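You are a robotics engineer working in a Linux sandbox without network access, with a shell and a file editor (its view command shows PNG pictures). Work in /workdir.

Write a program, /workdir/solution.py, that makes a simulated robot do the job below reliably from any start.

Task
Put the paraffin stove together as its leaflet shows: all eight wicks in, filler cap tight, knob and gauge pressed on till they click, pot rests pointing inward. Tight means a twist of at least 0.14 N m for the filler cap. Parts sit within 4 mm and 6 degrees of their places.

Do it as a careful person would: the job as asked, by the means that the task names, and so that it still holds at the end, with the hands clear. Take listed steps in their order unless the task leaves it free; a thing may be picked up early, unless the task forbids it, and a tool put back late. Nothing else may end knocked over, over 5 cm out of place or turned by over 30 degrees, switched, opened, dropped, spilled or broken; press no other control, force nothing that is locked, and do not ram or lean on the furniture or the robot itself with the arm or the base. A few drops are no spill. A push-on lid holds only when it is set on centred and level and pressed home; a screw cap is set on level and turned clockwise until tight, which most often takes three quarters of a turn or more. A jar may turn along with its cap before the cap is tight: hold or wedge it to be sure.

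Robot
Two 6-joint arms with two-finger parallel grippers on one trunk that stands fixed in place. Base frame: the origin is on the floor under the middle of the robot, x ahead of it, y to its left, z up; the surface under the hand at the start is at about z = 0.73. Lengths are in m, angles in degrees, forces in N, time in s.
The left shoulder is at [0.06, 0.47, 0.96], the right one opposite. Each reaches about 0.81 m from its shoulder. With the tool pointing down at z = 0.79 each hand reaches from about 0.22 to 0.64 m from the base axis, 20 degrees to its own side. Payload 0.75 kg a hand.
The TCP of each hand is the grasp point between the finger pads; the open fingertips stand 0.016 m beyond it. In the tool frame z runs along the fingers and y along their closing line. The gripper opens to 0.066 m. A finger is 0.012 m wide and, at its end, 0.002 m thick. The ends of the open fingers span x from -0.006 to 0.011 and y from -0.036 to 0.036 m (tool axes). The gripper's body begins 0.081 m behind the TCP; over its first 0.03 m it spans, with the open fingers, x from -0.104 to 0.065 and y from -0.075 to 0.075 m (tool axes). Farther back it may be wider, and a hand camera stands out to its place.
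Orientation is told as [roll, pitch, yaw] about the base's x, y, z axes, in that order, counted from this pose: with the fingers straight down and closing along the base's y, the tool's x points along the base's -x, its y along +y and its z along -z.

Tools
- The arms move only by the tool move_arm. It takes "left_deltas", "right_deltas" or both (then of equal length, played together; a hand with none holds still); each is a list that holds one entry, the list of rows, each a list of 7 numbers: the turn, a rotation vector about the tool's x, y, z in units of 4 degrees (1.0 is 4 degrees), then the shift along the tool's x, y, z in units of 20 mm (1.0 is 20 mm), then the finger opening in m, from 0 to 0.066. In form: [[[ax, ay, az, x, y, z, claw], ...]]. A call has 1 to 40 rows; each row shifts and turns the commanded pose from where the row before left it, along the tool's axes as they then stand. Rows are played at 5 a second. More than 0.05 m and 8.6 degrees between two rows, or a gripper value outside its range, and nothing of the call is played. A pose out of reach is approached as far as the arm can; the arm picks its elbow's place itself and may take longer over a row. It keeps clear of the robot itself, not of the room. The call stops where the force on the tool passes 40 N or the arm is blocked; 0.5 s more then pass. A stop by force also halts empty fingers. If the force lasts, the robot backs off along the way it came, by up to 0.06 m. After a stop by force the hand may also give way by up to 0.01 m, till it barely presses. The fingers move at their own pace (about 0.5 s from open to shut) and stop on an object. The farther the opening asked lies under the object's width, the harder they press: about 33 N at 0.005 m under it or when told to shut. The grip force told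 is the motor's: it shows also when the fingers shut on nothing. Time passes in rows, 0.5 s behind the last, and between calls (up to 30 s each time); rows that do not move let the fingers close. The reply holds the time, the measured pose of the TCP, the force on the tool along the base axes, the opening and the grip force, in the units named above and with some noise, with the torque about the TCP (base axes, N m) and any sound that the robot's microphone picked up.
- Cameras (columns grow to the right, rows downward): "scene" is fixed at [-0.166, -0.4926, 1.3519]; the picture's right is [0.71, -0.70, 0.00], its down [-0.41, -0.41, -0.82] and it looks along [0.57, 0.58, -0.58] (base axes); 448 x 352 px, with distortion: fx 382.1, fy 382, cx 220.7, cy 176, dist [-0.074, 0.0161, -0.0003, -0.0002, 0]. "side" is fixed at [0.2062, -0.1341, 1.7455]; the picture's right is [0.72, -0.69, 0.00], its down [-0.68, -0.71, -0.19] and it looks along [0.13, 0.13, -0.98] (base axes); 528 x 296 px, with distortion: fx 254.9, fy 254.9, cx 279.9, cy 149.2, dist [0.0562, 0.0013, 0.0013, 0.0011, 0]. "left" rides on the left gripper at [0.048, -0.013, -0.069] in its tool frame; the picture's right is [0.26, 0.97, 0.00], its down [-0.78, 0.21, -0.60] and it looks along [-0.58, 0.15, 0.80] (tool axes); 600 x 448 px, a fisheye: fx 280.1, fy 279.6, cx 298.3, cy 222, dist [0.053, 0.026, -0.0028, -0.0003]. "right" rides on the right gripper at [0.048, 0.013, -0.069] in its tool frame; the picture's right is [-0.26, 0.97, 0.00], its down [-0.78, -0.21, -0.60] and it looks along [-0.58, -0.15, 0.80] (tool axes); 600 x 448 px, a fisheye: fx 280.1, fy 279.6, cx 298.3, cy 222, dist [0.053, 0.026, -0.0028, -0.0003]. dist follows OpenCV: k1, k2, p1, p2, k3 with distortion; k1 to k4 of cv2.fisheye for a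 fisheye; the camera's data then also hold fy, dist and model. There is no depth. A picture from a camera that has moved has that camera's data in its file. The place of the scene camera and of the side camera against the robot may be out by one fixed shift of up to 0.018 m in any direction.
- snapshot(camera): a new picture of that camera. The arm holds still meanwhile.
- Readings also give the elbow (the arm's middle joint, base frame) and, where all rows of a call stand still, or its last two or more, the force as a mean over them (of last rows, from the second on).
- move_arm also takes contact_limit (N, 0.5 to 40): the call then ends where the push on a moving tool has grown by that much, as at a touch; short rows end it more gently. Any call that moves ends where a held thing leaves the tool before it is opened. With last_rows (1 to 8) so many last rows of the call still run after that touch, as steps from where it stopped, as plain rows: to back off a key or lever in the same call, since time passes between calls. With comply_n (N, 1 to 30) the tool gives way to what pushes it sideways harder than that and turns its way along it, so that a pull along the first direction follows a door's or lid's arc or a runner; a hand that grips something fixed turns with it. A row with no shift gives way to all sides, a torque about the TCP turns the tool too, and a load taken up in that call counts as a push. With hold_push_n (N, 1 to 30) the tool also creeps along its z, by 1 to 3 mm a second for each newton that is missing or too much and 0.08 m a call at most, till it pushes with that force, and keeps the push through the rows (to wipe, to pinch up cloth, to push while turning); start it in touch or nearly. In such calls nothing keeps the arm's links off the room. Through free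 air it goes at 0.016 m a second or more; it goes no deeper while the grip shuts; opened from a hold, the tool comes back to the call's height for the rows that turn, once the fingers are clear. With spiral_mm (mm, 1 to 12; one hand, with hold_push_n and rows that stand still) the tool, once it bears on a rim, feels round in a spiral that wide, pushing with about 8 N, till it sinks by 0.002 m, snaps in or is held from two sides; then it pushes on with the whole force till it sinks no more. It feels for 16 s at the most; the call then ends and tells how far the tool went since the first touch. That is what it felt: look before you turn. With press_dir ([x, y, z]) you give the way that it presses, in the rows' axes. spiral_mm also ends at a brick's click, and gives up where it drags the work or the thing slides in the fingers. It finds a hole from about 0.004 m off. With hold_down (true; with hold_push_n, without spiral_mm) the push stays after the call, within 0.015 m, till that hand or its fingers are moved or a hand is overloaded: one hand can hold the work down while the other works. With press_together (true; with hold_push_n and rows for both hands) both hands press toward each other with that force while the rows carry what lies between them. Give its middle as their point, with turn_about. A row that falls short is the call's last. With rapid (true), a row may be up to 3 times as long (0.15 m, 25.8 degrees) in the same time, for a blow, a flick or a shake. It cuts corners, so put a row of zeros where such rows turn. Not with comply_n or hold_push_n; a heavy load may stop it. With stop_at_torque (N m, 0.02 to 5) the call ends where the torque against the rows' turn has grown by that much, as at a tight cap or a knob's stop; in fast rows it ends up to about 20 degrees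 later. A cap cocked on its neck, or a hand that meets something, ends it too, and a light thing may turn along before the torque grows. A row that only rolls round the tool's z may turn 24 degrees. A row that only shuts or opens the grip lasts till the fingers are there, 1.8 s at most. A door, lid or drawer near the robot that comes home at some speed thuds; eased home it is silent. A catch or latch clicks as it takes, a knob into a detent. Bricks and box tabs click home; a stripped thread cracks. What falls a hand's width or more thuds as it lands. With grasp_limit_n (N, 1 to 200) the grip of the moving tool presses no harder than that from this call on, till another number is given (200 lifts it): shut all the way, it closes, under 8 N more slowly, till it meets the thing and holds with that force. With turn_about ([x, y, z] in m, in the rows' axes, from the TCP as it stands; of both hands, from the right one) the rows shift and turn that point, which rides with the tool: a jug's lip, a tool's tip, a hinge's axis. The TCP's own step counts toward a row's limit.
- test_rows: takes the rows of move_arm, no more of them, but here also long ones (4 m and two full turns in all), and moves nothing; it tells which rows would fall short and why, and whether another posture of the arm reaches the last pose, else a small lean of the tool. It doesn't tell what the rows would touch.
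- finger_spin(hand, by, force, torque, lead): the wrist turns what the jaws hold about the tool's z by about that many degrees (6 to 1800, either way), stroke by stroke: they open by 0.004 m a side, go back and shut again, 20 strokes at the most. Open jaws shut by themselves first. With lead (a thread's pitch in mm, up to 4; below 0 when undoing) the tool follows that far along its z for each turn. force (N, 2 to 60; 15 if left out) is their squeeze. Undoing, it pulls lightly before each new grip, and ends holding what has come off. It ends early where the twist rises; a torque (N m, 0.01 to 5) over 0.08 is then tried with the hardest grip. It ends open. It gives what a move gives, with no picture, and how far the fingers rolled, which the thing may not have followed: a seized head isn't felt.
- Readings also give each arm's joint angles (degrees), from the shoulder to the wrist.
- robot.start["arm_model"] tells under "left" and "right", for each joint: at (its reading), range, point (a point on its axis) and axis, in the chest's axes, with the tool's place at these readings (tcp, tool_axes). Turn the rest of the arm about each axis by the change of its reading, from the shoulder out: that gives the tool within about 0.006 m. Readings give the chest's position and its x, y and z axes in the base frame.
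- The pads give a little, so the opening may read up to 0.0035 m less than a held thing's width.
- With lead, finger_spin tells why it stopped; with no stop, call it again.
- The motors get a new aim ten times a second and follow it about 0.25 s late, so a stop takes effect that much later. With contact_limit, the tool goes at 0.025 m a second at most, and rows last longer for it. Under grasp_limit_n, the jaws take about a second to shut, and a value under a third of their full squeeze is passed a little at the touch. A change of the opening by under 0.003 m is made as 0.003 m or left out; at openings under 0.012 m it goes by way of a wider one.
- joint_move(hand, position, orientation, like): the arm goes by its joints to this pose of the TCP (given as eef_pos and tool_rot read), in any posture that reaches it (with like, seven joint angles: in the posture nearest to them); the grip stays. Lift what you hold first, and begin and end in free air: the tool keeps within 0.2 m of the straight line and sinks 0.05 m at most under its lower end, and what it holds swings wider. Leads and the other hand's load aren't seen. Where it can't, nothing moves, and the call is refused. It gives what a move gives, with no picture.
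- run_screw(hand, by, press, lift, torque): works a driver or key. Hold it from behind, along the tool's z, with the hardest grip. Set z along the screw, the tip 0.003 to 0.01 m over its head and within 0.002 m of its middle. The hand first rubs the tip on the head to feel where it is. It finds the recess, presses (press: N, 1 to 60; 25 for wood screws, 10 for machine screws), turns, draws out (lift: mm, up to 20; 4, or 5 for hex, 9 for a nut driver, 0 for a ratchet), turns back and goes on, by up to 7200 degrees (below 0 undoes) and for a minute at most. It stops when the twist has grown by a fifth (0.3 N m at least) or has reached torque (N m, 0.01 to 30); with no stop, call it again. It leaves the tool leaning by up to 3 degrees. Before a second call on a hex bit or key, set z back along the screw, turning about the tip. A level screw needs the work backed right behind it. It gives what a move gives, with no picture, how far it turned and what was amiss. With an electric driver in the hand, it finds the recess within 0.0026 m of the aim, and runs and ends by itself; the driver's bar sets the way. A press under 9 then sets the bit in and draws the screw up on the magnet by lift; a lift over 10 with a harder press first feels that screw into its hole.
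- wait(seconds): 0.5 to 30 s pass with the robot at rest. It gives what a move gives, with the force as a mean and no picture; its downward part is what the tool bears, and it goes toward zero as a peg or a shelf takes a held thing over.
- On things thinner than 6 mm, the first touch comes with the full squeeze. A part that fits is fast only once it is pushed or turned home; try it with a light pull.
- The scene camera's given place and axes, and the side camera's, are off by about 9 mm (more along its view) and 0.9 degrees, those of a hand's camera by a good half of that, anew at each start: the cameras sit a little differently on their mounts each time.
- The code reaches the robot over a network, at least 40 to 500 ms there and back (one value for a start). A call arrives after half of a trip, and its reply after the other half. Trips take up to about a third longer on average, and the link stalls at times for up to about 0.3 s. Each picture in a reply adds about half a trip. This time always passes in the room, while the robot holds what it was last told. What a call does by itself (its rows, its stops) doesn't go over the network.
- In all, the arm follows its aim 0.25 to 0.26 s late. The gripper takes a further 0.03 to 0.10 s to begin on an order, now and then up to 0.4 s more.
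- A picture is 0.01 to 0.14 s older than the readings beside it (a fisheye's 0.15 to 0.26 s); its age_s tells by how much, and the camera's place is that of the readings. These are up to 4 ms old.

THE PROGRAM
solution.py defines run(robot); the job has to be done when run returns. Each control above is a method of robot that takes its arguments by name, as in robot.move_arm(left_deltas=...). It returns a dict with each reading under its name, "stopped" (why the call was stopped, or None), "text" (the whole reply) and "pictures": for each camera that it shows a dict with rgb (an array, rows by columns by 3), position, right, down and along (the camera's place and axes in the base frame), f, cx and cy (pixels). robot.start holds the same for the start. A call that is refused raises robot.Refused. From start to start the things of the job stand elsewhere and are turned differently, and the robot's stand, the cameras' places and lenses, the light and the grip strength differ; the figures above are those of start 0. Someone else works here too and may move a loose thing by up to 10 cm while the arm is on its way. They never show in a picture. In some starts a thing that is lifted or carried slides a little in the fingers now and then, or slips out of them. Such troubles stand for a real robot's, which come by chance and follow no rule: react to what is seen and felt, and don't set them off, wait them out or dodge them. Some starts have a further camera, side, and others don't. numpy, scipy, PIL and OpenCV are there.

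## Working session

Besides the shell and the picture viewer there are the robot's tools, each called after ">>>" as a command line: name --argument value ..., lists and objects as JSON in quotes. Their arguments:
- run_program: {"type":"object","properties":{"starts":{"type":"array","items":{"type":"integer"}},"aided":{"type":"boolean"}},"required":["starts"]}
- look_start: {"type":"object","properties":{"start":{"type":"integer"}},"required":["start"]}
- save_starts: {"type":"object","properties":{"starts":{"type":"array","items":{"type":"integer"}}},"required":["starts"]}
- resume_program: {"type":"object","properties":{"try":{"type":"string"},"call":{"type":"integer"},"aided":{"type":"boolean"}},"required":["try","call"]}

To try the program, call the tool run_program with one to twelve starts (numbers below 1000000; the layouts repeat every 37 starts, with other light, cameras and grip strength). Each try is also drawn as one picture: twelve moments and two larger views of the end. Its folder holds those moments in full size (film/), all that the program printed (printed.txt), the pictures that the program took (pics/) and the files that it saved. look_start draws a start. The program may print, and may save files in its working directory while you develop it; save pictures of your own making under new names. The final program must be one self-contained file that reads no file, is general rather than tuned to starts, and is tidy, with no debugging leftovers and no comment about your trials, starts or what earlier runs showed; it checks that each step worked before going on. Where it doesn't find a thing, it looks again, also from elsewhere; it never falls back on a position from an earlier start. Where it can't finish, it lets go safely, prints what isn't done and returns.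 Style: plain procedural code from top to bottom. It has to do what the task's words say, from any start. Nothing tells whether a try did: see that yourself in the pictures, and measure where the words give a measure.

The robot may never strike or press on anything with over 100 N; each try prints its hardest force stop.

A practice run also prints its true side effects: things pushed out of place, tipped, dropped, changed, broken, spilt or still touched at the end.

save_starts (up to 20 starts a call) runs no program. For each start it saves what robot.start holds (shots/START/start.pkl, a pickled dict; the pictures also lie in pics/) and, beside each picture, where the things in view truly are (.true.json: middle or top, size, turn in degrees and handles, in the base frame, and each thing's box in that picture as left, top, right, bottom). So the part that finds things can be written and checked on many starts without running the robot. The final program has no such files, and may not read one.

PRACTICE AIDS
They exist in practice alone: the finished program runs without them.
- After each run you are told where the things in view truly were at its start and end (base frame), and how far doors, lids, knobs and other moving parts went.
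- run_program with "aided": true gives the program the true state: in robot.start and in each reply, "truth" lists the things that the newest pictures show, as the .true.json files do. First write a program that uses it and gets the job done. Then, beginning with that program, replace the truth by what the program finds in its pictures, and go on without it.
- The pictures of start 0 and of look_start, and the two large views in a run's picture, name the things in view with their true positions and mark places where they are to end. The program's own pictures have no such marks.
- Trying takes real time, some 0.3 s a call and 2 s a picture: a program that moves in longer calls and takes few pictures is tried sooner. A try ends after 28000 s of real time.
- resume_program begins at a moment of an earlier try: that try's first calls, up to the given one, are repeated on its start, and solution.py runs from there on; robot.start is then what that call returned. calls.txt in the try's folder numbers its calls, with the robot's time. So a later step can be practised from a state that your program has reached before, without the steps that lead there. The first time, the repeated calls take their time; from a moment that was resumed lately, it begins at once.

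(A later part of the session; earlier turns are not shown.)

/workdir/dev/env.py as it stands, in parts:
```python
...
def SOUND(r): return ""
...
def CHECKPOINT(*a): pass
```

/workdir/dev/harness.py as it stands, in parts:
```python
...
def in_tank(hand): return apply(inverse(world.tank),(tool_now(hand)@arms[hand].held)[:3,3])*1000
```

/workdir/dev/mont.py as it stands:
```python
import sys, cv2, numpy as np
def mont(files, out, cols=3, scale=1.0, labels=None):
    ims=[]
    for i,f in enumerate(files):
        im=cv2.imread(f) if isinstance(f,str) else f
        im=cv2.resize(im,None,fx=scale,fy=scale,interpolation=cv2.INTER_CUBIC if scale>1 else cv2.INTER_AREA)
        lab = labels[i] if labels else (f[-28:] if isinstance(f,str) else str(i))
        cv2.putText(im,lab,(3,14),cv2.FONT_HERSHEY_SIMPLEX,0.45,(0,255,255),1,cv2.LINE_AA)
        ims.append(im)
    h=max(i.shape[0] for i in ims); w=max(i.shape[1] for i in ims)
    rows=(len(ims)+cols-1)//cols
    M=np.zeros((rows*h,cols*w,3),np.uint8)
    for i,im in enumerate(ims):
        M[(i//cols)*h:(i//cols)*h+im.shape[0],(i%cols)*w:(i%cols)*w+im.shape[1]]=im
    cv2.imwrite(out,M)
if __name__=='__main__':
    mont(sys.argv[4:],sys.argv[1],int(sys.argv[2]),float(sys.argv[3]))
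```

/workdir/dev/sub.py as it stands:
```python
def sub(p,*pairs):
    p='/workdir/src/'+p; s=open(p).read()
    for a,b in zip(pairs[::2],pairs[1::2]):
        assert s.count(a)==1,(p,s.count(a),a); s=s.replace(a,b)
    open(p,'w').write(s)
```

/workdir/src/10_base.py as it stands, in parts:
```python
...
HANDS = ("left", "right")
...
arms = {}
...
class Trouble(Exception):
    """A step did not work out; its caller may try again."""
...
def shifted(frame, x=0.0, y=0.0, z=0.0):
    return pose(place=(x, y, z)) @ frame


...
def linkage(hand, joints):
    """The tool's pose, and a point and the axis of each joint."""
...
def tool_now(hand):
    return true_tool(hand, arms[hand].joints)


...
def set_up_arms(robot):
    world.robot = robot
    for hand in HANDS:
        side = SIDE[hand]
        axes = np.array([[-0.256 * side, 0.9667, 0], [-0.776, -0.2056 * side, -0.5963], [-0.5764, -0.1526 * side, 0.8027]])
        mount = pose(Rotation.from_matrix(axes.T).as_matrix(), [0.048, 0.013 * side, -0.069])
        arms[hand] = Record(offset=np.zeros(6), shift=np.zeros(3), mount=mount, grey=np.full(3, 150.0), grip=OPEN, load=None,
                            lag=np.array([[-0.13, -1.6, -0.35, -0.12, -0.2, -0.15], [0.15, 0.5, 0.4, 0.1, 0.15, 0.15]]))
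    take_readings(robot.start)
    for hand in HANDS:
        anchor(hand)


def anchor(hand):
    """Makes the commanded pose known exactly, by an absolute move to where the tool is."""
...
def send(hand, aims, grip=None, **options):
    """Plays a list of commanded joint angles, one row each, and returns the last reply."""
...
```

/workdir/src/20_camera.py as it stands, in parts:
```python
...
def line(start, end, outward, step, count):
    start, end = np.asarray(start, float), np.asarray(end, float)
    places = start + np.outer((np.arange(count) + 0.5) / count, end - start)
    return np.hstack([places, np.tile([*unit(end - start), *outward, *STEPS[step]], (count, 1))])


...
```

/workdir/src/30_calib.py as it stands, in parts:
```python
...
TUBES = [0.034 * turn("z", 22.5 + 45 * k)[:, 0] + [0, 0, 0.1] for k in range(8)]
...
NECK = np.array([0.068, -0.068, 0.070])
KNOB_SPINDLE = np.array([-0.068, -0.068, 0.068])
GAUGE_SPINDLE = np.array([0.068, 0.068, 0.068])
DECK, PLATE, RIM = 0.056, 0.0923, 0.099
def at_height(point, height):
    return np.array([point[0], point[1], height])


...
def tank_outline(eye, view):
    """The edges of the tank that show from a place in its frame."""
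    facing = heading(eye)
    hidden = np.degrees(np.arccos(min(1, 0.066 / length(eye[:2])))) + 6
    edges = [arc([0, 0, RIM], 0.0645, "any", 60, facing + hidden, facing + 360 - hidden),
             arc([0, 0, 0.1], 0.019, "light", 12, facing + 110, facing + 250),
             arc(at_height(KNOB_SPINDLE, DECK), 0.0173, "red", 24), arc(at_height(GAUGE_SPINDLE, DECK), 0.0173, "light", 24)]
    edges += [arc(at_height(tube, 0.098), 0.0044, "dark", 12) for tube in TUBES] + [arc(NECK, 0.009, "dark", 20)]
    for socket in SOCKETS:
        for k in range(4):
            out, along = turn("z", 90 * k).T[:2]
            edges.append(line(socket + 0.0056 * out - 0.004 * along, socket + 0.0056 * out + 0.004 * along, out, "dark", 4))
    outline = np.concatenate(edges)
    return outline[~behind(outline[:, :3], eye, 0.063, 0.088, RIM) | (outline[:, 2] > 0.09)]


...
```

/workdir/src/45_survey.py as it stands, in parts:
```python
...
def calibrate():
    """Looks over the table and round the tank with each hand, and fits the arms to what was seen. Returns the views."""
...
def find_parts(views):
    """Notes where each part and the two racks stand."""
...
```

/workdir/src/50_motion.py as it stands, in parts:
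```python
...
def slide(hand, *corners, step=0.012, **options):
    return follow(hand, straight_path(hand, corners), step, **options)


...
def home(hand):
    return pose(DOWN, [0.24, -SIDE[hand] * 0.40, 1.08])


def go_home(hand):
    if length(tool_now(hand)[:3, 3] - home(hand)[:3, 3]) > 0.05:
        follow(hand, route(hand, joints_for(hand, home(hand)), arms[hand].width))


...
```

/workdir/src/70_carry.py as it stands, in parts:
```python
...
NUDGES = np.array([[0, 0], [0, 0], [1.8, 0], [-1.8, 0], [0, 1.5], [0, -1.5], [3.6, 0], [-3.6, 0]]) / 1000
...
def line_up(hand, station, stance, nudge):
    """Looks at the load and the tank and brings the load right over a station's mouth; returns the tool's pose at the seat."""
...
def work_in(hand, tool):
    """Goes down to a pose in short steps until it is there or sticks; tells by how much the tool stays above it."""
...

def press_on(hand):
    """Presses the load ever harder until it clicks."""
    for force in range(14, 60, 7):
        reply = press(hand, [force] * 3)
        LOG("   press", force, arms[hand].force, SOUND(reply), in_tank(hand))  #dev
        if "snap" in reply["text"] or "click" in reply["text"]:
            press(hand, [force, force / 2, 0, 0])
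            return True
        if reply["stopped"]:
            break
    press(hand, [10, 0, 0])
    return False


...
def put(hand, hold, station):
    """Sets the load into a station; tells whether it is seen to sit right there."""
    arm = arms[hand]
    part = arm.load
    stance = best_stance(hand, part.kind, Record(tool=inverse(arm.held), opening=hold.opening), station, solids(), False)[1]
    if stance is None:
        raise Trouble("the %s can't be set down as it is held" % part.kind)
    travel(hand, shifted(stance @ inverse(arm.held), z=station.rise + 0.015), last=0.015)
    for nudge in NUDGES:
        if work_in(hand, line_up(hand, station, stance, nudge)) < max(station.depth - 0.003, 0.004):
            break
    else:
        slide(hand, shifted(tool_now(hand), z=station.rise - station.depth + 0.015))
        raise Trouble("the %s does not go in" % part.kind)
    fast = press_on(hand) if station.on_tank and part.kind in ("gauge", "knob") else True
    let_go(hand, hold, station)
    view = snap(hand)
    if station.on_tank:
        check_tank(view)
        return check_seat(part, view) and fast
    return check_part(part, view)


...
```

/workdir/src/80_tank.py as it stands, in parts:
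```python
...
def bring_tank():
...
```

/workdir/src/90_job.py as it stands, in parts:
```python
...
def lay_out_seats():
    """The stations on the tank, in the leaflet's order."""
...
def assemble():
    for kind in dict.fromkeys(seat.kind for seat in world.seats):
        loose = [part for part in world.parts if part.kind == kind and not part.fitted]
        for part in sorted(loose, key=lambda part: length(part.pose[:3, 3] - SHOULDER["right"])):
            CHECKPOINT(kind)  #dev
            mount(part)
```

```bash
cd /workdir; cat src/80_tank.py src/90_job.py
```

```text
# ---------------------------------------------------------------- bringing the tank within reach of both hands

def tank_gaps(centres, spheres):
    """How far these spheres would be from the tank's side with its middle at each of these places."""
    body = [solid(pose(world.tank[:3, :3]), -1, 2, 0.045, (0.057, 0.057))]
    return gaps(spheres - np.pad(centres[..., None, :], [(0, 0)] * centres.ndim + [(0, 2)]), body)[..., 0]


def awkwardness(centres):
    """What it costs in reach to work with the tank's middle at these places."""
    left, right = (length(centres - SHOULDER[hand][:2]) for hand in HANDS)
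    neck = np.minimum(*(length(centres + world.tank[:2, :3] @ NECK - SHOULDER[hand][:2]) for hand in HANDS))
    beyond = np.maximum([left - 0.54, right - 0.58], 0)
    return (0.3 * beyond + np.array([[16], [8]]) * beyond ** 2).sum(axis=0) + 10 * np.maximum(neck - 0.565, 0)


def along(corners):
    """Places along paths that are given by their corners."""
    shares = np.linspace(0, 1, 9)[1:, None]
    return np.concatenate([corners[:, k, None] + shares * (corners[:, k + 1, None] - corners[:, k, None]) for k in (0, 1)], axis=1)


def loose_parts():
    return [part for part in world.parts if part.hole is None]


def footprints(parts):
    return np.array([[*part.pose[:3, 3], SHAPES[part.kind].radius] for part in parts]).reshape(-1, 4)


def plan_haul():
    """The corners of the best way for the tank: perhaps a leg to the side, then one toward the robot."""
    start, yaw = world.tank[:2, 3], heading(world.tank[:, 0])
    side, near = (np.array([turn("z", bearing + wrap(yaw - bearing, 90) + off)[:2, 0] for off in offs])
                  for bearing, offs in ((90, (-20, 0, 20)), (180, range(-24, 25, 4))))
    firsts = np.concatenate([[[0, 0]]] + [side * distance for distance in (-0.1, -0.06, 0.04, 0.07, 0.1, 0.13)])
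    seconds = np.concatenate([[[0, 0]]] + [near * distance for distance in np.arange(0.03, 0.26, 0.01)])
    legs = np.array([[[0, 0], first, second] for first in firsts for second in seconds])
    corners = start + np.cumsum(legs, axis=1)
    costs = awkwardness(corners[:, 2]) + (0.05 * length(legs) + [0, 0.05, 0.01] * (length(legs) > 0)).sum(axis=1)
    costs[(corners[:, 2, 0] < min(world.low[0] + 0.09, start[0])) | (corners[:, :, 1].max(axis=1) > world.high[1] - 0.1)] = np.inf
    border = np.concatenate([np.linspace(a, b, 9) for a, b in (([-1, -1], [-1, 1]), ([-1, 1], [1, 1]), ([1, 1], [1, -1]), ([1, -1], [-1, -1]))])
    fixed = with_radius(np.concatenate([apply(pose(turn("z", np.degrees(rack[2])), [*rack[:2], TABLE]), with_radius(border * rack[3:5]))
                                        for rack in world.racks[:2]]))
    wanted = np.minimum(tank_gaps(start, fixed) - 0.003, 0.014)
    best = (costs[0], corners[0])
    for batch in np.array_split(np.argsort(costs), 40):
        if costs[batch[0]] < best[0]:
            places = along(corners[batch])
            total = costs[batch] + 0.015 * (tank_gaps(places, footprints(loose_parts())).min(axis=1) < 0.015).sum(axis=1)
            total[(tank_gaps(places, fixed) < wanted).any(axis=(1, 2))] = np.inf
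            best = min(best, (total.min(), corners[batch[total.argmin()]]), key=lambda each: each[0])
    return best[1]


def free_spots(part, tank_places):
    """Stations on the table for a round part, clear of all else, with how much room each has."""
    radius = SHAPES[part.kind].radius
    spots = with_radius(grid(np.arange(world.low[0] + radius, world.back - radius - 0.05, 0.01),
                             np.arange(world.low[1] + radius, world.high[1] - radius, 0.01), [TABLE + 0.01]), radius)
    rows = solids(part)
    rows[:, 6:8] = 1.0, TABLE
    room = np.minimum(gaps(spots, rows).min(axis=1), tank_gaps(tank_places, spots).min(axis=0))
    return spots[room > 0.012, :2], room[room > 0.012]


def park(part, tank_places):
    """Sets a part aside, out of the tank's way."""
    spots, room = free_spots(part, tank_places)
    reach = np.minimum(length(spots - SHOULDER["left"][:2]), length(spots - SHOULDER["right"][:2]) + 0.06)
    costs = 3 * np.maximum(reach - 0.5, 0) + 0.3 * length(spots - part.pose[:2, 3]) + 5 * np.maximum(0.04 - room, 0)
    for spot in spots[np.argsort(costs)[:60:3]]:
        way = plan_ways(part, [on_table(pose(place=(*spot, TABLE)))])[0]
        if way.cost < np.inf:
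            return hop(part, way)
    raise Trouble("there is no room to set the %s aside" % part.kind)


def plan_pull(shift):
    """The hand and the hold on one of the tank's sockets to slide it by a shift."""
    best = Record(cost=np.inf)
    for socket in SOCKETS:
        ahead = unit(world.tank[:2, :3] @ socket) @ unit(shift)
        for hand, bearing, lean in [(hand, bearing, lean) for hand in HANDS for bearing in (0, 180) for lean in range(0, 66, 8)]:
            hold = hold_at(socket - [0, 0, 0.028], heading(socket) + bearing, lean, 0.017, 3.0 * (ahead < 0))
            cost = hold.cost if abs(ahead) > 0.8 else np.inf
            for share, back in ((0, 0), (0, 0.06), (1, 0), (1, 0.06)):
                if cost < best.cost:
                    tank = shifted(world.tank, *share * shift)
                    joints = joints_for(hand, backed(tank @ hold.tool, back))
                    cost += strain(joints) / 3
                    if cost < best.cost and clearance(hand, joints, hold.opening, solids(tank=tank)) < 0.002:
                        cost = np.inf
            if cost < best.cost:
                best = Record(cost=cost, hand=hand, hold=hold)
    if best.cost == np.inf:
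        raise Trouble("no hand can get hold of the tank")
    return best.hand, best.hold


def pull_tank(shift):
    """Slides the tank a little way by one of its sockets, taking some of its weight."""
    hand, hold = plan_pull(shift)
    LOG("pull", hand, world.tank[:2, 3], shift, hold.point, "lean %.0f" % np.degrees(np.arccos(-hold.tool[2, 2])))  #dev
    travel(hand, backed(world.tank @ hold.tool, 0.06), hold.opening)
    if not check_tank(snap(hand)):
        raise Trouble("the tank is not where it was")
    tool = world.tank @ hold.tool
    close_in(hand, tool, 0.037)
    set_grip(hand, 0)
    held = inverse(tool_now(hand)) @ world.tank
    reply = slide(hand, shifted(tool, *shift + 0.008 * unit(shift), 0.005), step=0.006, free=False)
    LOG("   pulled", (tool_now(hand) - tool)[:3, 3] * 1000, arms[hand].force, arms[hand].width)  #dev
    slide(hand, tool_now(hand), free=False)
    move_tank(upright(tool_now(hand) @ held))
    set_grip(hand, hold.opening + 0.006)
    slide(hand, backed(tool_now(hand), 0.06), step=0.01)
    view = snap(hand)
    steps = np.arange(-0.008, 0.0081, 0.002)
    move_tank(best_of([view], tank_outline, [world.tank @ pose(turn("z", yaw), hold.point + [x, y, 0]) @ pose(place=-hold.point)
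                                             for yaw, x, y in grid(np.arange(-12, 13, 2), steps, steps)]))
    if not check_tank(view):
        raise Trouble("the tank is not where it was slid to")


def bring_tank():
    corners = plan_haul()
    LOG("haul", corners.ravel())  #dev
    places = along(corners[None])[0]
    for part in loose_parts():
        if tank_gaps(places, footprints([part])).min() < 0.015:
            park(part, places)
    for goal in corners[1:]:
        for _ in range(5):
            shift = goal - world.tank[:2, 3]
            if length(shift) > 0.02:
                pull_tank(shift / np.ceil(length(shift) / 0.085))


# ---------------------------------------------------------------- the job

def lay_out_seats():
    """The stations on the tank, in the leaflet's order."""
    def seat(kind, place, height, mouth, clear, play=0.0007, yaw=0.0):
        frame = world.tank @ pose(turn("z", yaw), at_height(place, height))
        return Record(kind=kind, pose=frame, depth=mouth - height, rise=clear - height, play=play, on_tank=True)

    middle = (0, 0)
    world.seats = ([seat("cap", NECK, 0.0645, NECK[2], NECK[2]), seat("gauge", GAUGE_SPINDLE, DECK, 0.068, 0.068),
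                    seat("knob", KNOB_SPINDLE, DECK, 0.068, 0.068)]
                   + [seat("wick", tube, DECK, tube[2], 0.118) for tube in TUBES]
                   + [seat("inner sleeve", middle, PLATE, 0.1, 0.118, 0.002), seat("outer sleeve", middle, PLATE, 0.1, 0.167, 0.002),
                      seat("heat shield", middle, PLATE, RIM, 0.167, 0.002),
                      seat("flame spreader", middle, 0.157, 0.1663, 0.181, 0.002)]
                   + [seat("pot rest", socket, 0.06, socket[2], socket[2], 0.001, heading(-socket)) for socket in SOCKETS])


def plan_screwing():
    """The hand and the bearing of its fingers, midway through a stroke, for turning the filler cap."""
    def cost(hand, bearing):
        return sum(strain(joints_for(hand, on_cap(bearing + swing, 0.07))) for swing in (-35, 0, 35))

    options = [(cost(hand, heading(NECK) + flip) + flip / 180, hand, heading(NECK) + flip) for hand in HANDS for flip in (0, 180)]
    if min(options)[0] == np.inf:
        raise Trouble("no hand reaches the filler cap upright")
    return min(options)[1:]


def on_cap(bearing, height):
    return world.tank @ hold_at(at_height(NECK, height), bearing, 0, 0).tool


def twist(hand, bearing, height, swings, **options):
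    reply = slide(hand, *[on_cap(bearing + swing, height) for swing in swings], free=False, **options)
    LOG("   twist %.0f w %.4f" % (swing_of(hand, bearing), arms[hand].width), reply[hand + "_ft_torque"], SOUND(reply)[:30])  #dev
    return reply


def swing_of(hand, bearing):
    return heading((inverse(on_cap(bearing, 0)) @ tool_now(hand))[:, 0]) * -1


def screw_cap(part):
    """Turns the cap in short strokes, for the burner's rim leaves no room for long ones; tells whether it got tight."""
    hand, bearing = plan_screwing()
    height, torque, torques = 0.076, 0.0, [0.0]
    travel(hand, backed(on_cap(bearing + 35, height), 0.045), 0.044)
    if not check_tank(snap(hand)):
        raise Trouble("the tank is not where it was")
    close_in(hand, on_cap(bearing + 35, height + 0.001), 0.02)
    for _ in range(24):
        set_grip(hand, 0)
        if not 0.028 < arms[hand].width < 0.035:
            raise Trouble("the fingers missed the cap")
        reply = twist(hand, bearing, height, range(30, -36, -5), stop_at_torque=0.3)
        if reply["stopped"]:
            set_grip(hand, 0.041)
            twist(hand, bearing, height, [20])
            set_grip(hand, 0)
            for swing in range(15, -26, -4):
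                torque = twist(hand, bearing, height, [swing])[hand + "_ft_torque"][2] - np.median(torques)
                if torque > 0.33:
                    break
        else:
            torques.append(reply[hand + "_ft_torque"][2])
        set_grip(hand, 0.041)
        if torque > 0.2:
            break
        height = max(height - 0.0008, 0.068)
        twist(hand, bearing, height + 0.001, [0, 35])
    twist(hand, bearing, height, [0])
    slide(hand, backed(on_cap(bearing, height), 0.06), step=0.01)
    part.hole.pose = world.tank @ pose(place=at_height(NECK, 0.057))
    view = snap(hand)
    check_tank(view)
    return check_seat(part, view) and torque > 0.2


def free_seats(kind, part):
    return [seat for seat in world.seats if seat.kind == kind and not any(other.hole is seat for other in world.parts if other is not part)]


def relay_spots(part):
    """A few free places on the table that both hands reach."""
    spots, room = free_spots(part, world.tank[None, :2, 3])
    costs = np.maximum(*(length(spots - SHOULDER[hand][:2]) for hand in HANDS)) + 3 * np.maximum(0.04 - room, 0)
    return [on_table(pose(place=(*spot, TABLE))) for spot in spots[np.argsort(costs)[:40:8]]]


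def next_way(part):
    """The way for a part to the free seat of its kind that is hardest to get to."""
    seats = free_seats(part.kind, part)
    ways = plan_ways(part, seats)
    if part.kind not in ("wick", "pot rest") and ways[0].cost > 14:
        return plan_ways(part, seats + relay_spots(part))[0]
    if not any(way.goal is part.goal for way in ways):
        part.goal = max(ways, key=lambda way: (way.cost < np.inf, way.cost)).goal
    return next(way for way in ways if way.goal is part.goal)


def mount(part):
    """Takes a part to its seat and makes it fast there."""
    part.goal = None
    for _ in range(6):
        way = next_way(part)
        if hop(part, way) and way.station is way.goal:
            part.fitted = part.kind != "cap" or screw_cap(part)
            return
    raise Trouble("the %s does not sit right" % part.kind)


def assemble():
    for kind in dict.fromkeys(seat.kind for seat in world.seats):
        loose = [part for part in world.parts if part.kind == kind and not part.fitted]
        for part in sorted(loose, key=lambda part: length(part.pose[:3, 3] - SHOULDER["right"])):
            CHECKPOINT(kind)  #dev
            mount(part)
```

```bash
cd /workdir; cat dev/sub.py; cat dev/env.py; cat dev/sh.py dev/vw.py; cat dev/t2.py
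```

```text
def sub(p,*pairs):
    p='/workdir/src/'+p; s=open(p).read()
    for a,b in zip(pairs[::2],pairs[1::2]):
        assert s.count(a)==1,(p,s.count(a),a); s=s.replace(a,b)
    open(p,'w').write(s)
import glob,pickle,sys,time
sys.path.insert(0,'/workdir/dev')
def LOG(*a): pass
def SHOW(*a,**k): pass
def SOUND(r): return ""
for _f in sorted(glob.glob('/workdir/src/*.py')): exec(compile(open(_f).read(),_f,'exec'))
from mont import mont
np.set_printoptions(precision=2,suppress=True,linewidth=200)
def load(s):
    set_up_arms(Record(start=pickle.load(open(f'/workdir/shots/{s}/start.pkl','rb'))))
    tr,L=pickle.load(open(sorted(glob.glob(f'/workdir/runs/*_start{s}/survey.pkl'))[-1],'rb'))
    return tr,[refresh(v) for v in L]
def draw(view,frame,outline_from,scale=2,crop=None,col=(0,0,255),im=None):
    if im is None: im=cv2.resize(np.ascontiguousarray(view.rgb[...,::-1]),None,fx=scale,fy=scale,interpolation=cv2.INTER_CUBIC)
    U=pixels_of(view,apply(frame,outline_from(apply(inverse(frame),view.camera[:3,3]),view)[:,:3])); F=sample(view.free,U)>0.5
    for u,f in zip(U,F): cv2.circle(im,tuple(((u+0.5)*scale-0.5).round().astype(int).tolist()),1,col if f else (120,120,120),-1)
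    if crop:
        c=((U.min(0)+U.max(0))/2*scale).astype(int); x0=np.clip(c[0]-crop//2,0,im.shape[1]-crop); y0=np.clip(c[1]-crop//2,0,im.shape[0]-crop); im=im[y0:y0+crop,x0:x0+crop].copy()
    return im
def state(run,n=None):
    f=open('/workdir/runs/%s/states.pkl'%run,'rb')
    while True:
        try: k,a,w=pickle.load(f)
        except EOFError: break
        if k==n: break
    arms.update(a); vars(world).update(w); return k
def view_at(run,n):
    v,a,w=pickle.load(open('/workdir/runs/%s/views/%04d.pkl'%(run,n),'rb')); arms.update(a); vars(world).update(w)
    v=Record(**v); v.rgb=cv2.imdecode(v.png,1); return refresh(v)
def TRUTH(*a): return ''
def CHECKPOINT(*a): pass
import sys,glob,cv2,numpy as np,os
# usage: sh.py size cols file-globs...
size,cols=int(sys.argv[1]),int(sys.argv[2]); fs=[f for g in sys.argv[3:] for f in sorted(glob.glob('/workdir/runs/'+g))]
ims=[]
for f in fs:
    im=cv2.imread(f); k=size/max(im.shape[:2]); im=cv2.resize(im,None,fx=k,fy=k,interpolation=cv2.INTER_AREA); o=np.zeros((size,size,3),np.uint8); o[:im.shape[0],:im.shape[1]]=im[:size,:size]
    p=f.split('/'); cv2.putText(o,p[3].split('start')[-1]+':'+p[-1][:-4],(2,12),0,0.45,(0,255,255),1); ims.append(o)
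while len(ims)%cols: ims.append(ims[0]*0)
cv2.imwrite('/workdir/v/m.jpg',np.vstack([np.hstack(ims[i:i+cols]) for i in range(0,len(ims),cols)]),[1,88]); print(len(fs))
exec(open('/workdir/dev/env.py').read())
# usage: vw.py run:n ... ; draws believed load outline (red) and tank outline (green) on the full picture
ims=[]
for a in sys.argv[1:]:
    run,n=a.split(':'); v=view_at(run,int(n)); arm=arms[v.hand]; im=draw(v,world.tank,tank_outline,1.1,col=(0,255,0))
    if arm.load: im=draw(v,v.tool@arm.held,outline_for(arm.load,v.tool@arm.held),1.1,im=im)
    cv2.putText(im,a,(2,12),0,0.45,(0,255,255),1); ims.append(im)
while len(ims)%2: ims.append(ims[0]*0)
cv2.imwrite('/workdir/v/m.jpg',np.vstack([np.hstack(ims[i:i+2]) for i in range(0,len(ims),2)]),[1,90])
exec(open('/workdir/dev/env.py').read())
def hop(part,way):
    if way.cost==np.inf: raise Trouble('NO WAY '+part.kind)
    print(' %s:%s%.0f/%d%s'%(part.kind[:2],way.hand[0],way.cost,np.degrees(np.arccos(-way.hold.tool[2,2])),'' if way.station is way.goal else '>'),end='')
    s=way.station; part.pose=s.pose@pose(turn('y',3*(part.kind=='pot rest'))); part.hole=s if s.depth else None; return True
def pull_tank(shift):
    hand,hold=plan_pull(shift); print(' pull',hand[0],int(np.degrees(np.arccos(-hold.tool[2,2])).round()),end='')
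    move_tank(shifted(world.tank,*shift))
def screw_cap(part): plan_screwing(); return True
for s in map(int,sys.argv[1:]):
    a,w=pickle.load(open(f'/tmp/world{s}.pkl','rb')); arms.update(a); vars(world).update(w); lay_out_seats()
    for p in world.parts: p.mishaps=[]
    t0=time.time(); c=plan_haul(); print(s,c[[0,2]].ravel(),end='')
    try: bring_tank(); assemble()
    except Trouble as e: print(' !!!',e,end='')
    print(' (%.0fs)'%(time.time()-t0))
```

```bash
cd /workdir; cat > /tmp/e1.py <<'EOF'
import sys; sys.path.insert(0,'/workdir/dev')
from sub import sub
sub('30_calib.py',
'''    edges = [arc([0, 0, RIM], 0.0645, "any", 60, facing + hidden, facing + 360 - hidden),
             arc([0, 0, 0.1], 0.019, "light", 12, facing + 110, facing + 250),
             arc(at_height(KNOB_SPINDLE, DECK), 0.0173, "red", 24), arc(at_height(GAUGE_SPINDLE, DECK), 0.0173, "light", 24)]
    edges += [arc(at_height(tube, 0.098), 0.0044, "dark", 12) for tube in TUBES] + [arc(NECK, 0.009, "dark", 20)]
''','''    edges = [arc([0, 0, 0.0981], 0.0643, "any", 60, facing + hidden, facing + 360 - hidden),
             arc([0, 0, 0.0993], 0.0193, "light", 12, facing + 110, facing + 250), arc(at_height(NECK, 0.0696), 0.0093, "dark", 20),
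             arc(at_height(KNOB_SPINDLE, 0.0556), 0.017, "red", 24), arc(at_height(GAUGE_SPINDLE, 0.0556), 0.017, "light", 24)]
    edges += [arc(at_height(tube, 0.0982), 0.0043, "dark", 12) for tube in TUBES]
''',
'line(socket + 0.0056 * out - 0.004 * along, socket + 0.0056 * out + 0.004 * along','line(socket + 0.0057 * out - 0.004 * along, socket + 0.0057 * out + 0.004 * along')
sub('10_base.py','[[-0.13, -1.6, -0.35, -0.12, -0.2, -0.15], [0.15, 0.5, 0.4, 0.1, 0.15, 0.15]]','[[-0.13, -2.55, -0.35, -0.2, -0.1, -0.3], [0.1, -0.5, 0.0, 0.15, 0.05, -0.2]]')
sub('70_carry.py',
'''def press_on(hand):
''','''def clicked(reply):
    return "snap" in reply["text"] or "click" in reply["text"]


def feel_in(hand, force):
    """Feels round for the hole under the load and pushes the load into it; tells whether it clicked home."""
    down = linkage(hand, arms[hand].aim)[0][:3, :3].T @ [0, 0, -1]
    reply = send(hand, [arms[hand].aim] * 3, hold_push_n=force, spiral_mm=4, press_dir=down.tolist())
    if not reply["stopped"]:
        anchor(hand)
    LOG("   felt", in_tank(hand), arms[hand].force, SOUND(reply))  #dev
    return clicked(reply)


def press_on(hand):
''',
'''        if "snap" in reply["text"] or "click" in reply["text"]:
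''','''        if clicked(reply):
''',
'''    for nudge in NUDGES:
        if work_in(hand, line_up(hand, station, stance, nudge)) < max(station.depth - 0.003, 0.004):
            break
    else:
        slide(hand, shifted(tool_now(hand), z=station.rise - station.depth + 0.015))
        raise Trouble("the %s does not go in" % part.kind)
    fast = press_on(hand) if station.on_tank and part.kind in ("gauge", "knob") else True
''','''    snaps, fast = station.on_tank and part.kind in ("gauge", "knob"), False
    for nudge in NUDGES:
        tool, inside = line_up(hand, station, stance, nudge), max(station.depth - 0.003, 0.004)
        if not snaps and work_in(hand, tool) < inside:
            break
        fast = feel_in(hand, 12 if snaps else 8)
        if fast or (tool_now(hand) - tool)[2, 3] < inside:
            break
    else:
        slide(hand, shifted(tool_now(hand), z=station.rise - station.depth + 0.015))
        raise Trouble("the %s does not go in" % part.kind)
    fast = fast or not snaps or press_on(hand)
''')
EOF
python3 /tmp/e1.py; cat > dev/main.py <<'EOF'
def main(robot):
    set_up_arms(robot); find_parts(calibrate()); lay_out_seats(); CHECKPOINT('surveyed'); bring_tank(); assemble()
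    for hand in HANDS: go_home(hand)
EOF
cp dev/main.py dev/main_all.py
```

```text
(no output)
```

>>> run_program --starts '[0,3,5,7]' --aided true

```text
start 0: the program ran to its end; ended at 1084 s after 487 calls; force stops 0; side effects: none; picture: runs/030_start0/film.png
truly, at the start (base frame, m): stove tank middle [0.543, -0.045, 0.78], turned -81.0 degrees; stove wick middle [0.316, -0.146, 0.767], turned -22.0 degrees; stove wick middle [0.349, -0.16, 0.767], turned -22.0 degrees; stove wick middle [0.302, -0.179, 0.767], turned -22.0 degrees; stove wick middle [0.335, -0.193, 0.767], turned -22.0 degrees; stove wick middle [0.288, -0.212, 0.767], turned -22.0 degrees; stove wick middle [0.322, -0.226, 0.767], turned -22.0 degrees; stove wick middle [0.275, -0.246, 0.767], turned -22.0 degrees; stove wick middle [0.308, -0.259, 0.767], turned -22.0 degrees; inner sleeve middle [0.288, 0.235, 0.767], turned -102.0 degrees; outer sleeve middle [0.408, 0.17, 0.764], turned 109.0 degrees; heat shield middle [0.574, 0.218, 0.774], turned -134.0 degrees; flame spreader middle [0.288, 0.158, 0.743], turned -2.0 degrees; pot rest middle [0.498, -0.266, 0.819], turned -75.0 degrees; pot rest middle [0.539, -0.255, 0.819], turned -75.0 degrees; pot rest middle [0.579, -0.243, 0.819], turned -75.0 degrees
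truly, at the end (base frame, m): stove tank middle [0.354, -0.016, 0.78], turned -106.0 degrees; stove wick middle [0.334, -0.043, 0.817], turned -17.0 degrees; stove wick middle [0.32, -0.021, 0.817], turned -2.0 degrees; stove wick middle [0.35, 0.017, 0.817], turned 34.0 degrees; stove wick middle [0.327, 0.005, 0.817], turned -48.0 degrees; stove wick middle [0.375, 0.01, 0.817], turned 24.0 degrees; inner sleeve middle [0.354, -0.016, 0.859], turned -58.0 degrees; outer sleeve middle [0.354, -0.016, 0.856], turned 108.0 degrees; heat shield middle [0.353, -0.016, 0.866], turned -120.0 degrees; flame spreader middle [0.354, -0.015, 0.9], turned 56.0 degrees; pot rest middle [0.409, -0.217, 0.735], turned 36.0 degrees; pot rest middle [0.543, -0.252, 0.819], turned -76.0 degrees; pot rest middle [0.584, -0.241, 0.819], turned -76.0 degrees; pot rest middle [0.625, -0.231, 0.819], turned -76.0 degrees; filler cap middle [0.27, -0.063, 0.796], turned 158.0 degrees; wick knob middle [0.308, 0.068, 0.797], turned -122.0 degrees
EXC Trouble('the fingers missed the pot rest')
calls 487 clock 1083.8 cpu 40

start 3: the program ran to its end; ended at 251 s after 121 calls; force stops 0; side effects: none; picture: runs/030_start3/film.png
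truly, at the start (base frame, m): stove tank middle [0.522, 0.017, 0.78], turned 91.0 degrees; stove wick middle [0.285, -0.081, 0.767], turned 19.0 degrees; stove wick middle [0.319, -0.069, 0.767], turned 19.0 degrees; stove wick middle [0.297, -0.115, 0.767], turned 19.0 degrees; stove wick middle [0.331, -0.103, 0.767], turned 19.0 degrees; stove wick middle [0.309, -0.149, 0.767], turned 19.0 degrees; stove wick middle [0.343, -0.137, 0.767], turned 19.0 degrees; stove wick middle [0.321, -0.183, 0.767], turned 19.0 degrees; stove wick middle [0.355, -0.171, 0.767], turned 19.0 degrees; inner sleeve middle [0.281, 0.227, 0.767], turned 89.0 degrees; outer sleeve middle [0.43, 0.255, 0.764], turned 0.0 degrees; heat shield middle [0.592, 0.227, 0.774], turned -117.0 degrees; flame spreader middle [0.309, 0.124, 0.743], turned 160.0 degrees; pot rest middle [0.458, -0.223, 0.819], turned -70.0 degrees; pot rest middle [0.497, -0.208, 0.819], turned -70.0 degrees; pot rest middle [0.536, -0.194, 0.819], turned -70.0 degrees
truly, at the end (base frame, m): stove tank middle [0.419, 0.065, 0.78], turned 88.0 degrees; stove wick middle [0.285, -0.081, 0.767], turned 19.0 degrees; stove wick middle [0.319, -0.069, 0.767], turned 19.0 degrees; stove wick middle [0.297, -0.115, 0.767], turned 19.0 degrees; stove wick middle [0.331, -0.103, 0.767], turned 19.0 degrees; stove wick middle [0.309, -0.149, 0.767], turned 19.0 degrees; stove wick middle [0.343, -0.137, 0.767], turned 19.0 degrees; stove wick middle [0.321, -0.183, 0.767], turned 19.0 degrees; stove wick middle [0.355, -0.171, 0.767], turned 19.0 degrees; inner sleeve middle [0.281, 0.227, 0.767], turned 89.0 degrees; outer sleeve middle [0.43, 0.255, 0.764], turned 0.0 degrees; heat shield middle [0.592, 0.227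, 0.774], turned -117.0 degrees; flame spreader middle [0.286, 0.156, 0.743], turned 160.0 degrees; pot rest middle [0.458, -0.223, 0.819], turned -70.0 degrees; pot rest middle [0.497, -0.208, 0.819], turned -70.0 degrees; pot rest middle [0.536, -0.194, 0.819], turned -70.0 degrees
EXC Trouble('no hand can take the cap to its place')
calls 121 clock 250.1 cpu 27

start 5: the program ran to its end; ended at 371 s after 183 calls; force stops 0; side effects: ps filler is still touched; picture: runs/030_start5/film.png
truly, at the start (base frame, m): stove tank middle [0.557, 0.057, 0.78], turned 93.0 degrees; stove wick middle [0.347, -0.064, 0.767], turned -14.0 degrees; stove wick middle [0.382, -0.073, 0.767], turned -14.0 degrees; stove wick middle [0.338, -0.099, 0.767], turned -14.0 degrees; stove wick middle [0.373, -0.108, 0.767], turned -14.0 degrees; stove wick middle [0.329, -0.134, 0.767], turned -14.0 degrees; stove wick middle [0.364, -0.143, 0.767], turned -14.0 degrees; stove wick middle [0.321, -0.169, 0.767], turned -14.0 degrees; stove wick middle [0.356, -0.178, 0.767], turned -14.0 degrees; inner sleeve middle [0.383, 0.016, 0.767], turned -31.0 degrees; outer sleeve middle [0.372, 0.243, 0.764], turned 104.0 degrees; heat shield middle [0.604, 0.305, 0.774], turned 75.0 degrees; flame spreader middle [0.268, 0.252, 0.743], turned -82.0 degrees; pot rest middle [0.468, -0.13, 0.819], turned -113.0 degrees; pot rest middle [0.507, -0.147, 0.819], turned -113.0 degrees; pot rest middle [0.545, -0.163, 0.819], turned -113.0 degrees
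truly, at the end (base frame, m): stove tank middle [0.332, 0.098, 0.78], turned 95.0 degrees; stove wick middle [0.347, -0.064, 0.767], turned -14.0 degrees; stove wick middle [0.382, -0.073, 0.767], turned -14.0 degrees; stove wick middle [0.338, -0.099, 0.767], turned -14.0 degrees; stove wick middle [0.373, -0.108, 0.767], turned -14.0 degrees; stove wick middle [0.329, -0.134, 0.767], turned -14.0 degrees; stove wick middle [0.364, -0.143, 0.767], turned -14.0 degrees; stove wick middle [0.321, -0.169, 0.767], turned -14.0 degrees; stove wick middle [0.356, -0.178, 0.767], turned -14.0 degrees; inner sleeve middle [0.444, 0.325, 0.767], turned 45.0 degrees; outer sleeve middle [0.372, 0.265, 0.764], turned 105.0 degrees; heat shield middle [0.604, 0.305, 0.774], turned 75.0 degrees; flame spreader middle [0.268, 0.252, 0.743], turned -82.0 degrees; pot rest middle [0.468, -0.13, 0.819], turned -113.0 degrees; pot rest middle [0.507, -0.147, 0.819], turned -113.0 degrees; pot rest middle [0.545, -0.163, 0.819], turned -113.0 degrees
EXC Trouble('the cap is not seen in the hand')
calls 183 clock 370.4 cpu 27

start 7: the program ran to its end; ended at 1225 s after 487 calls; force stops 1, the hardest at 42 N; side effects: ps rest0 is still touched; picture: runs/030_start7/film.png
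truly, at the start (base frame, m): stove tank middle [0.533, 0.001, 0.78], turned -93.0 degrees; stove wick middle [0.313, -0.135, 0.767], turned 17.0 degrees; stove wick middle [0.347, -0.124, 0.767], turned 17.0 degrees; stove wick middle [0.323, -0.169, 0.767], turned 17.0 degrees; stove wick middle [0.358, -0.159, 0.767], turned 17.0 degrees; stove wick middle [0.334, -0.204, 0.767], turned 17.0 degrees; stove wick middle [0.368, -0.193, 0.767], turned 17.0 degrees; stove wick middle [0.345, -0.238, 0.767], turned 17.0 degrees; stove wick middle [0.379, -0.228, 0.767], turned 17.0 degrees; inner sleeve middle [0.422, 0.161, 0.767], turned 3.0 degrees; outer sleeve middle [0.421, 0.258, 0.764], turned -15.0 degrees; heat shield middle [0.572, 0.196, 0.774], turned -78.0 degrees; flame spreader middle [0.292, 0.203, 0.743], turned -3.0 degrees; pot rest middle [0.504, -0.207, 0.819], turned -90.0 degrees; pot rest middle [0.546, -0.207, 0.819], turned -90.0 degrees; pot rest middle [0.588, -0.207, 0.819], turned -90.0 degrees
truly, at the end (base frame, m): stove tank middle [0.365, 0.03, 0.78], turned -89.0 degrees; inner sleeve middle [0.364, 0.03, 0.859], turned 19.0 degrees; outer sleeve middle [0.365, 0.03, 0.856], turned -74.0 degrees; heat shield middle [0.364, 0.029, 0.866], turned -108.0 degrees; flame spreader middle [0.364, 0.03, 0.9], turned -62.0 degrees; pot rest middle [0.363, 0.096, 0.907], turned 91.0 degrees; pot rest middle [0.545, -0.208, 0.819], turned -90.0 degrees; pot rest middle [0.587, -0.207, 0.819], turned -90.0 degrees; pot rest middle [0.629, -0.207, 0.819], turned -90.0 degrees; filler cap middle [0.298, -0.039, 0.796], turned -65.0 degrees; wick knob middle [0.296, 0.096, 0.797], turned 84.0 degrees; fuel gauge middle [0.434, -0.037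, 0.797], turned 68.0 degrees; feed worm middle [0.315, -0.425, 0.75], turned -90.0 degrees; grinding burr middle [0.315, -0.335, 0.737], turned -90.0 degrees; wick block middle [0.338, -0.187, 0.744], turned -72.0 degrees; mill hopper middle [0.44, -0.35, 0.76], turned -90.0 degrees
EXC Trouble('the pot rest is not seen in the hand')
calls 487 clock 1224.4 cpu 39
```

```bash
cd /workdir; grep -v -e settle -e 'anchor' runs/030_start0/log.txt | cut -c1-170 | awk 'NR>1' | grep -n -A14 'hop pot rest' | tail -70
```

```text
259: 481 hop pot rest right cost 6.0 [0.002 0.    0.134] lean 20 from [ 0.507 -0.292] to [ 0.437 -0.04 ] goal [ 0.437 -0.04 ]
260- 484    part pot rest 0.44/21 [ 1.3  1.3  0.8  2.4 -5.1 -0. ] truth-est [37.6  8.9  3.2] tilt 3
261- 486    at grasp [ 0.3  0.1 -0.2 -0.7 -1.7  0.8]
262- 487    width 0.0000 force 23.2
263- 487 Traceback (most recent call last):
264-  File "/workdir/dev/harness.py", line 50, in run
265-    try: exec(open('/workdir/dev/main.py').read(),globals()); main(robot)
266-                                                              ~~~~^^^^^^^
267-  File "<string>", line 2, in main
268-  File "/workdir/src/90_job.py", line 120, in assemble
269-    mount(part)
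270-    ~~~~~^^^^^^
271-  File "/workdir/src/90_job.py", line 109, in mount
272-    if hop(part, way) and way.station is way.goal:
273-       ~~~^^^^^^^^^^^
```

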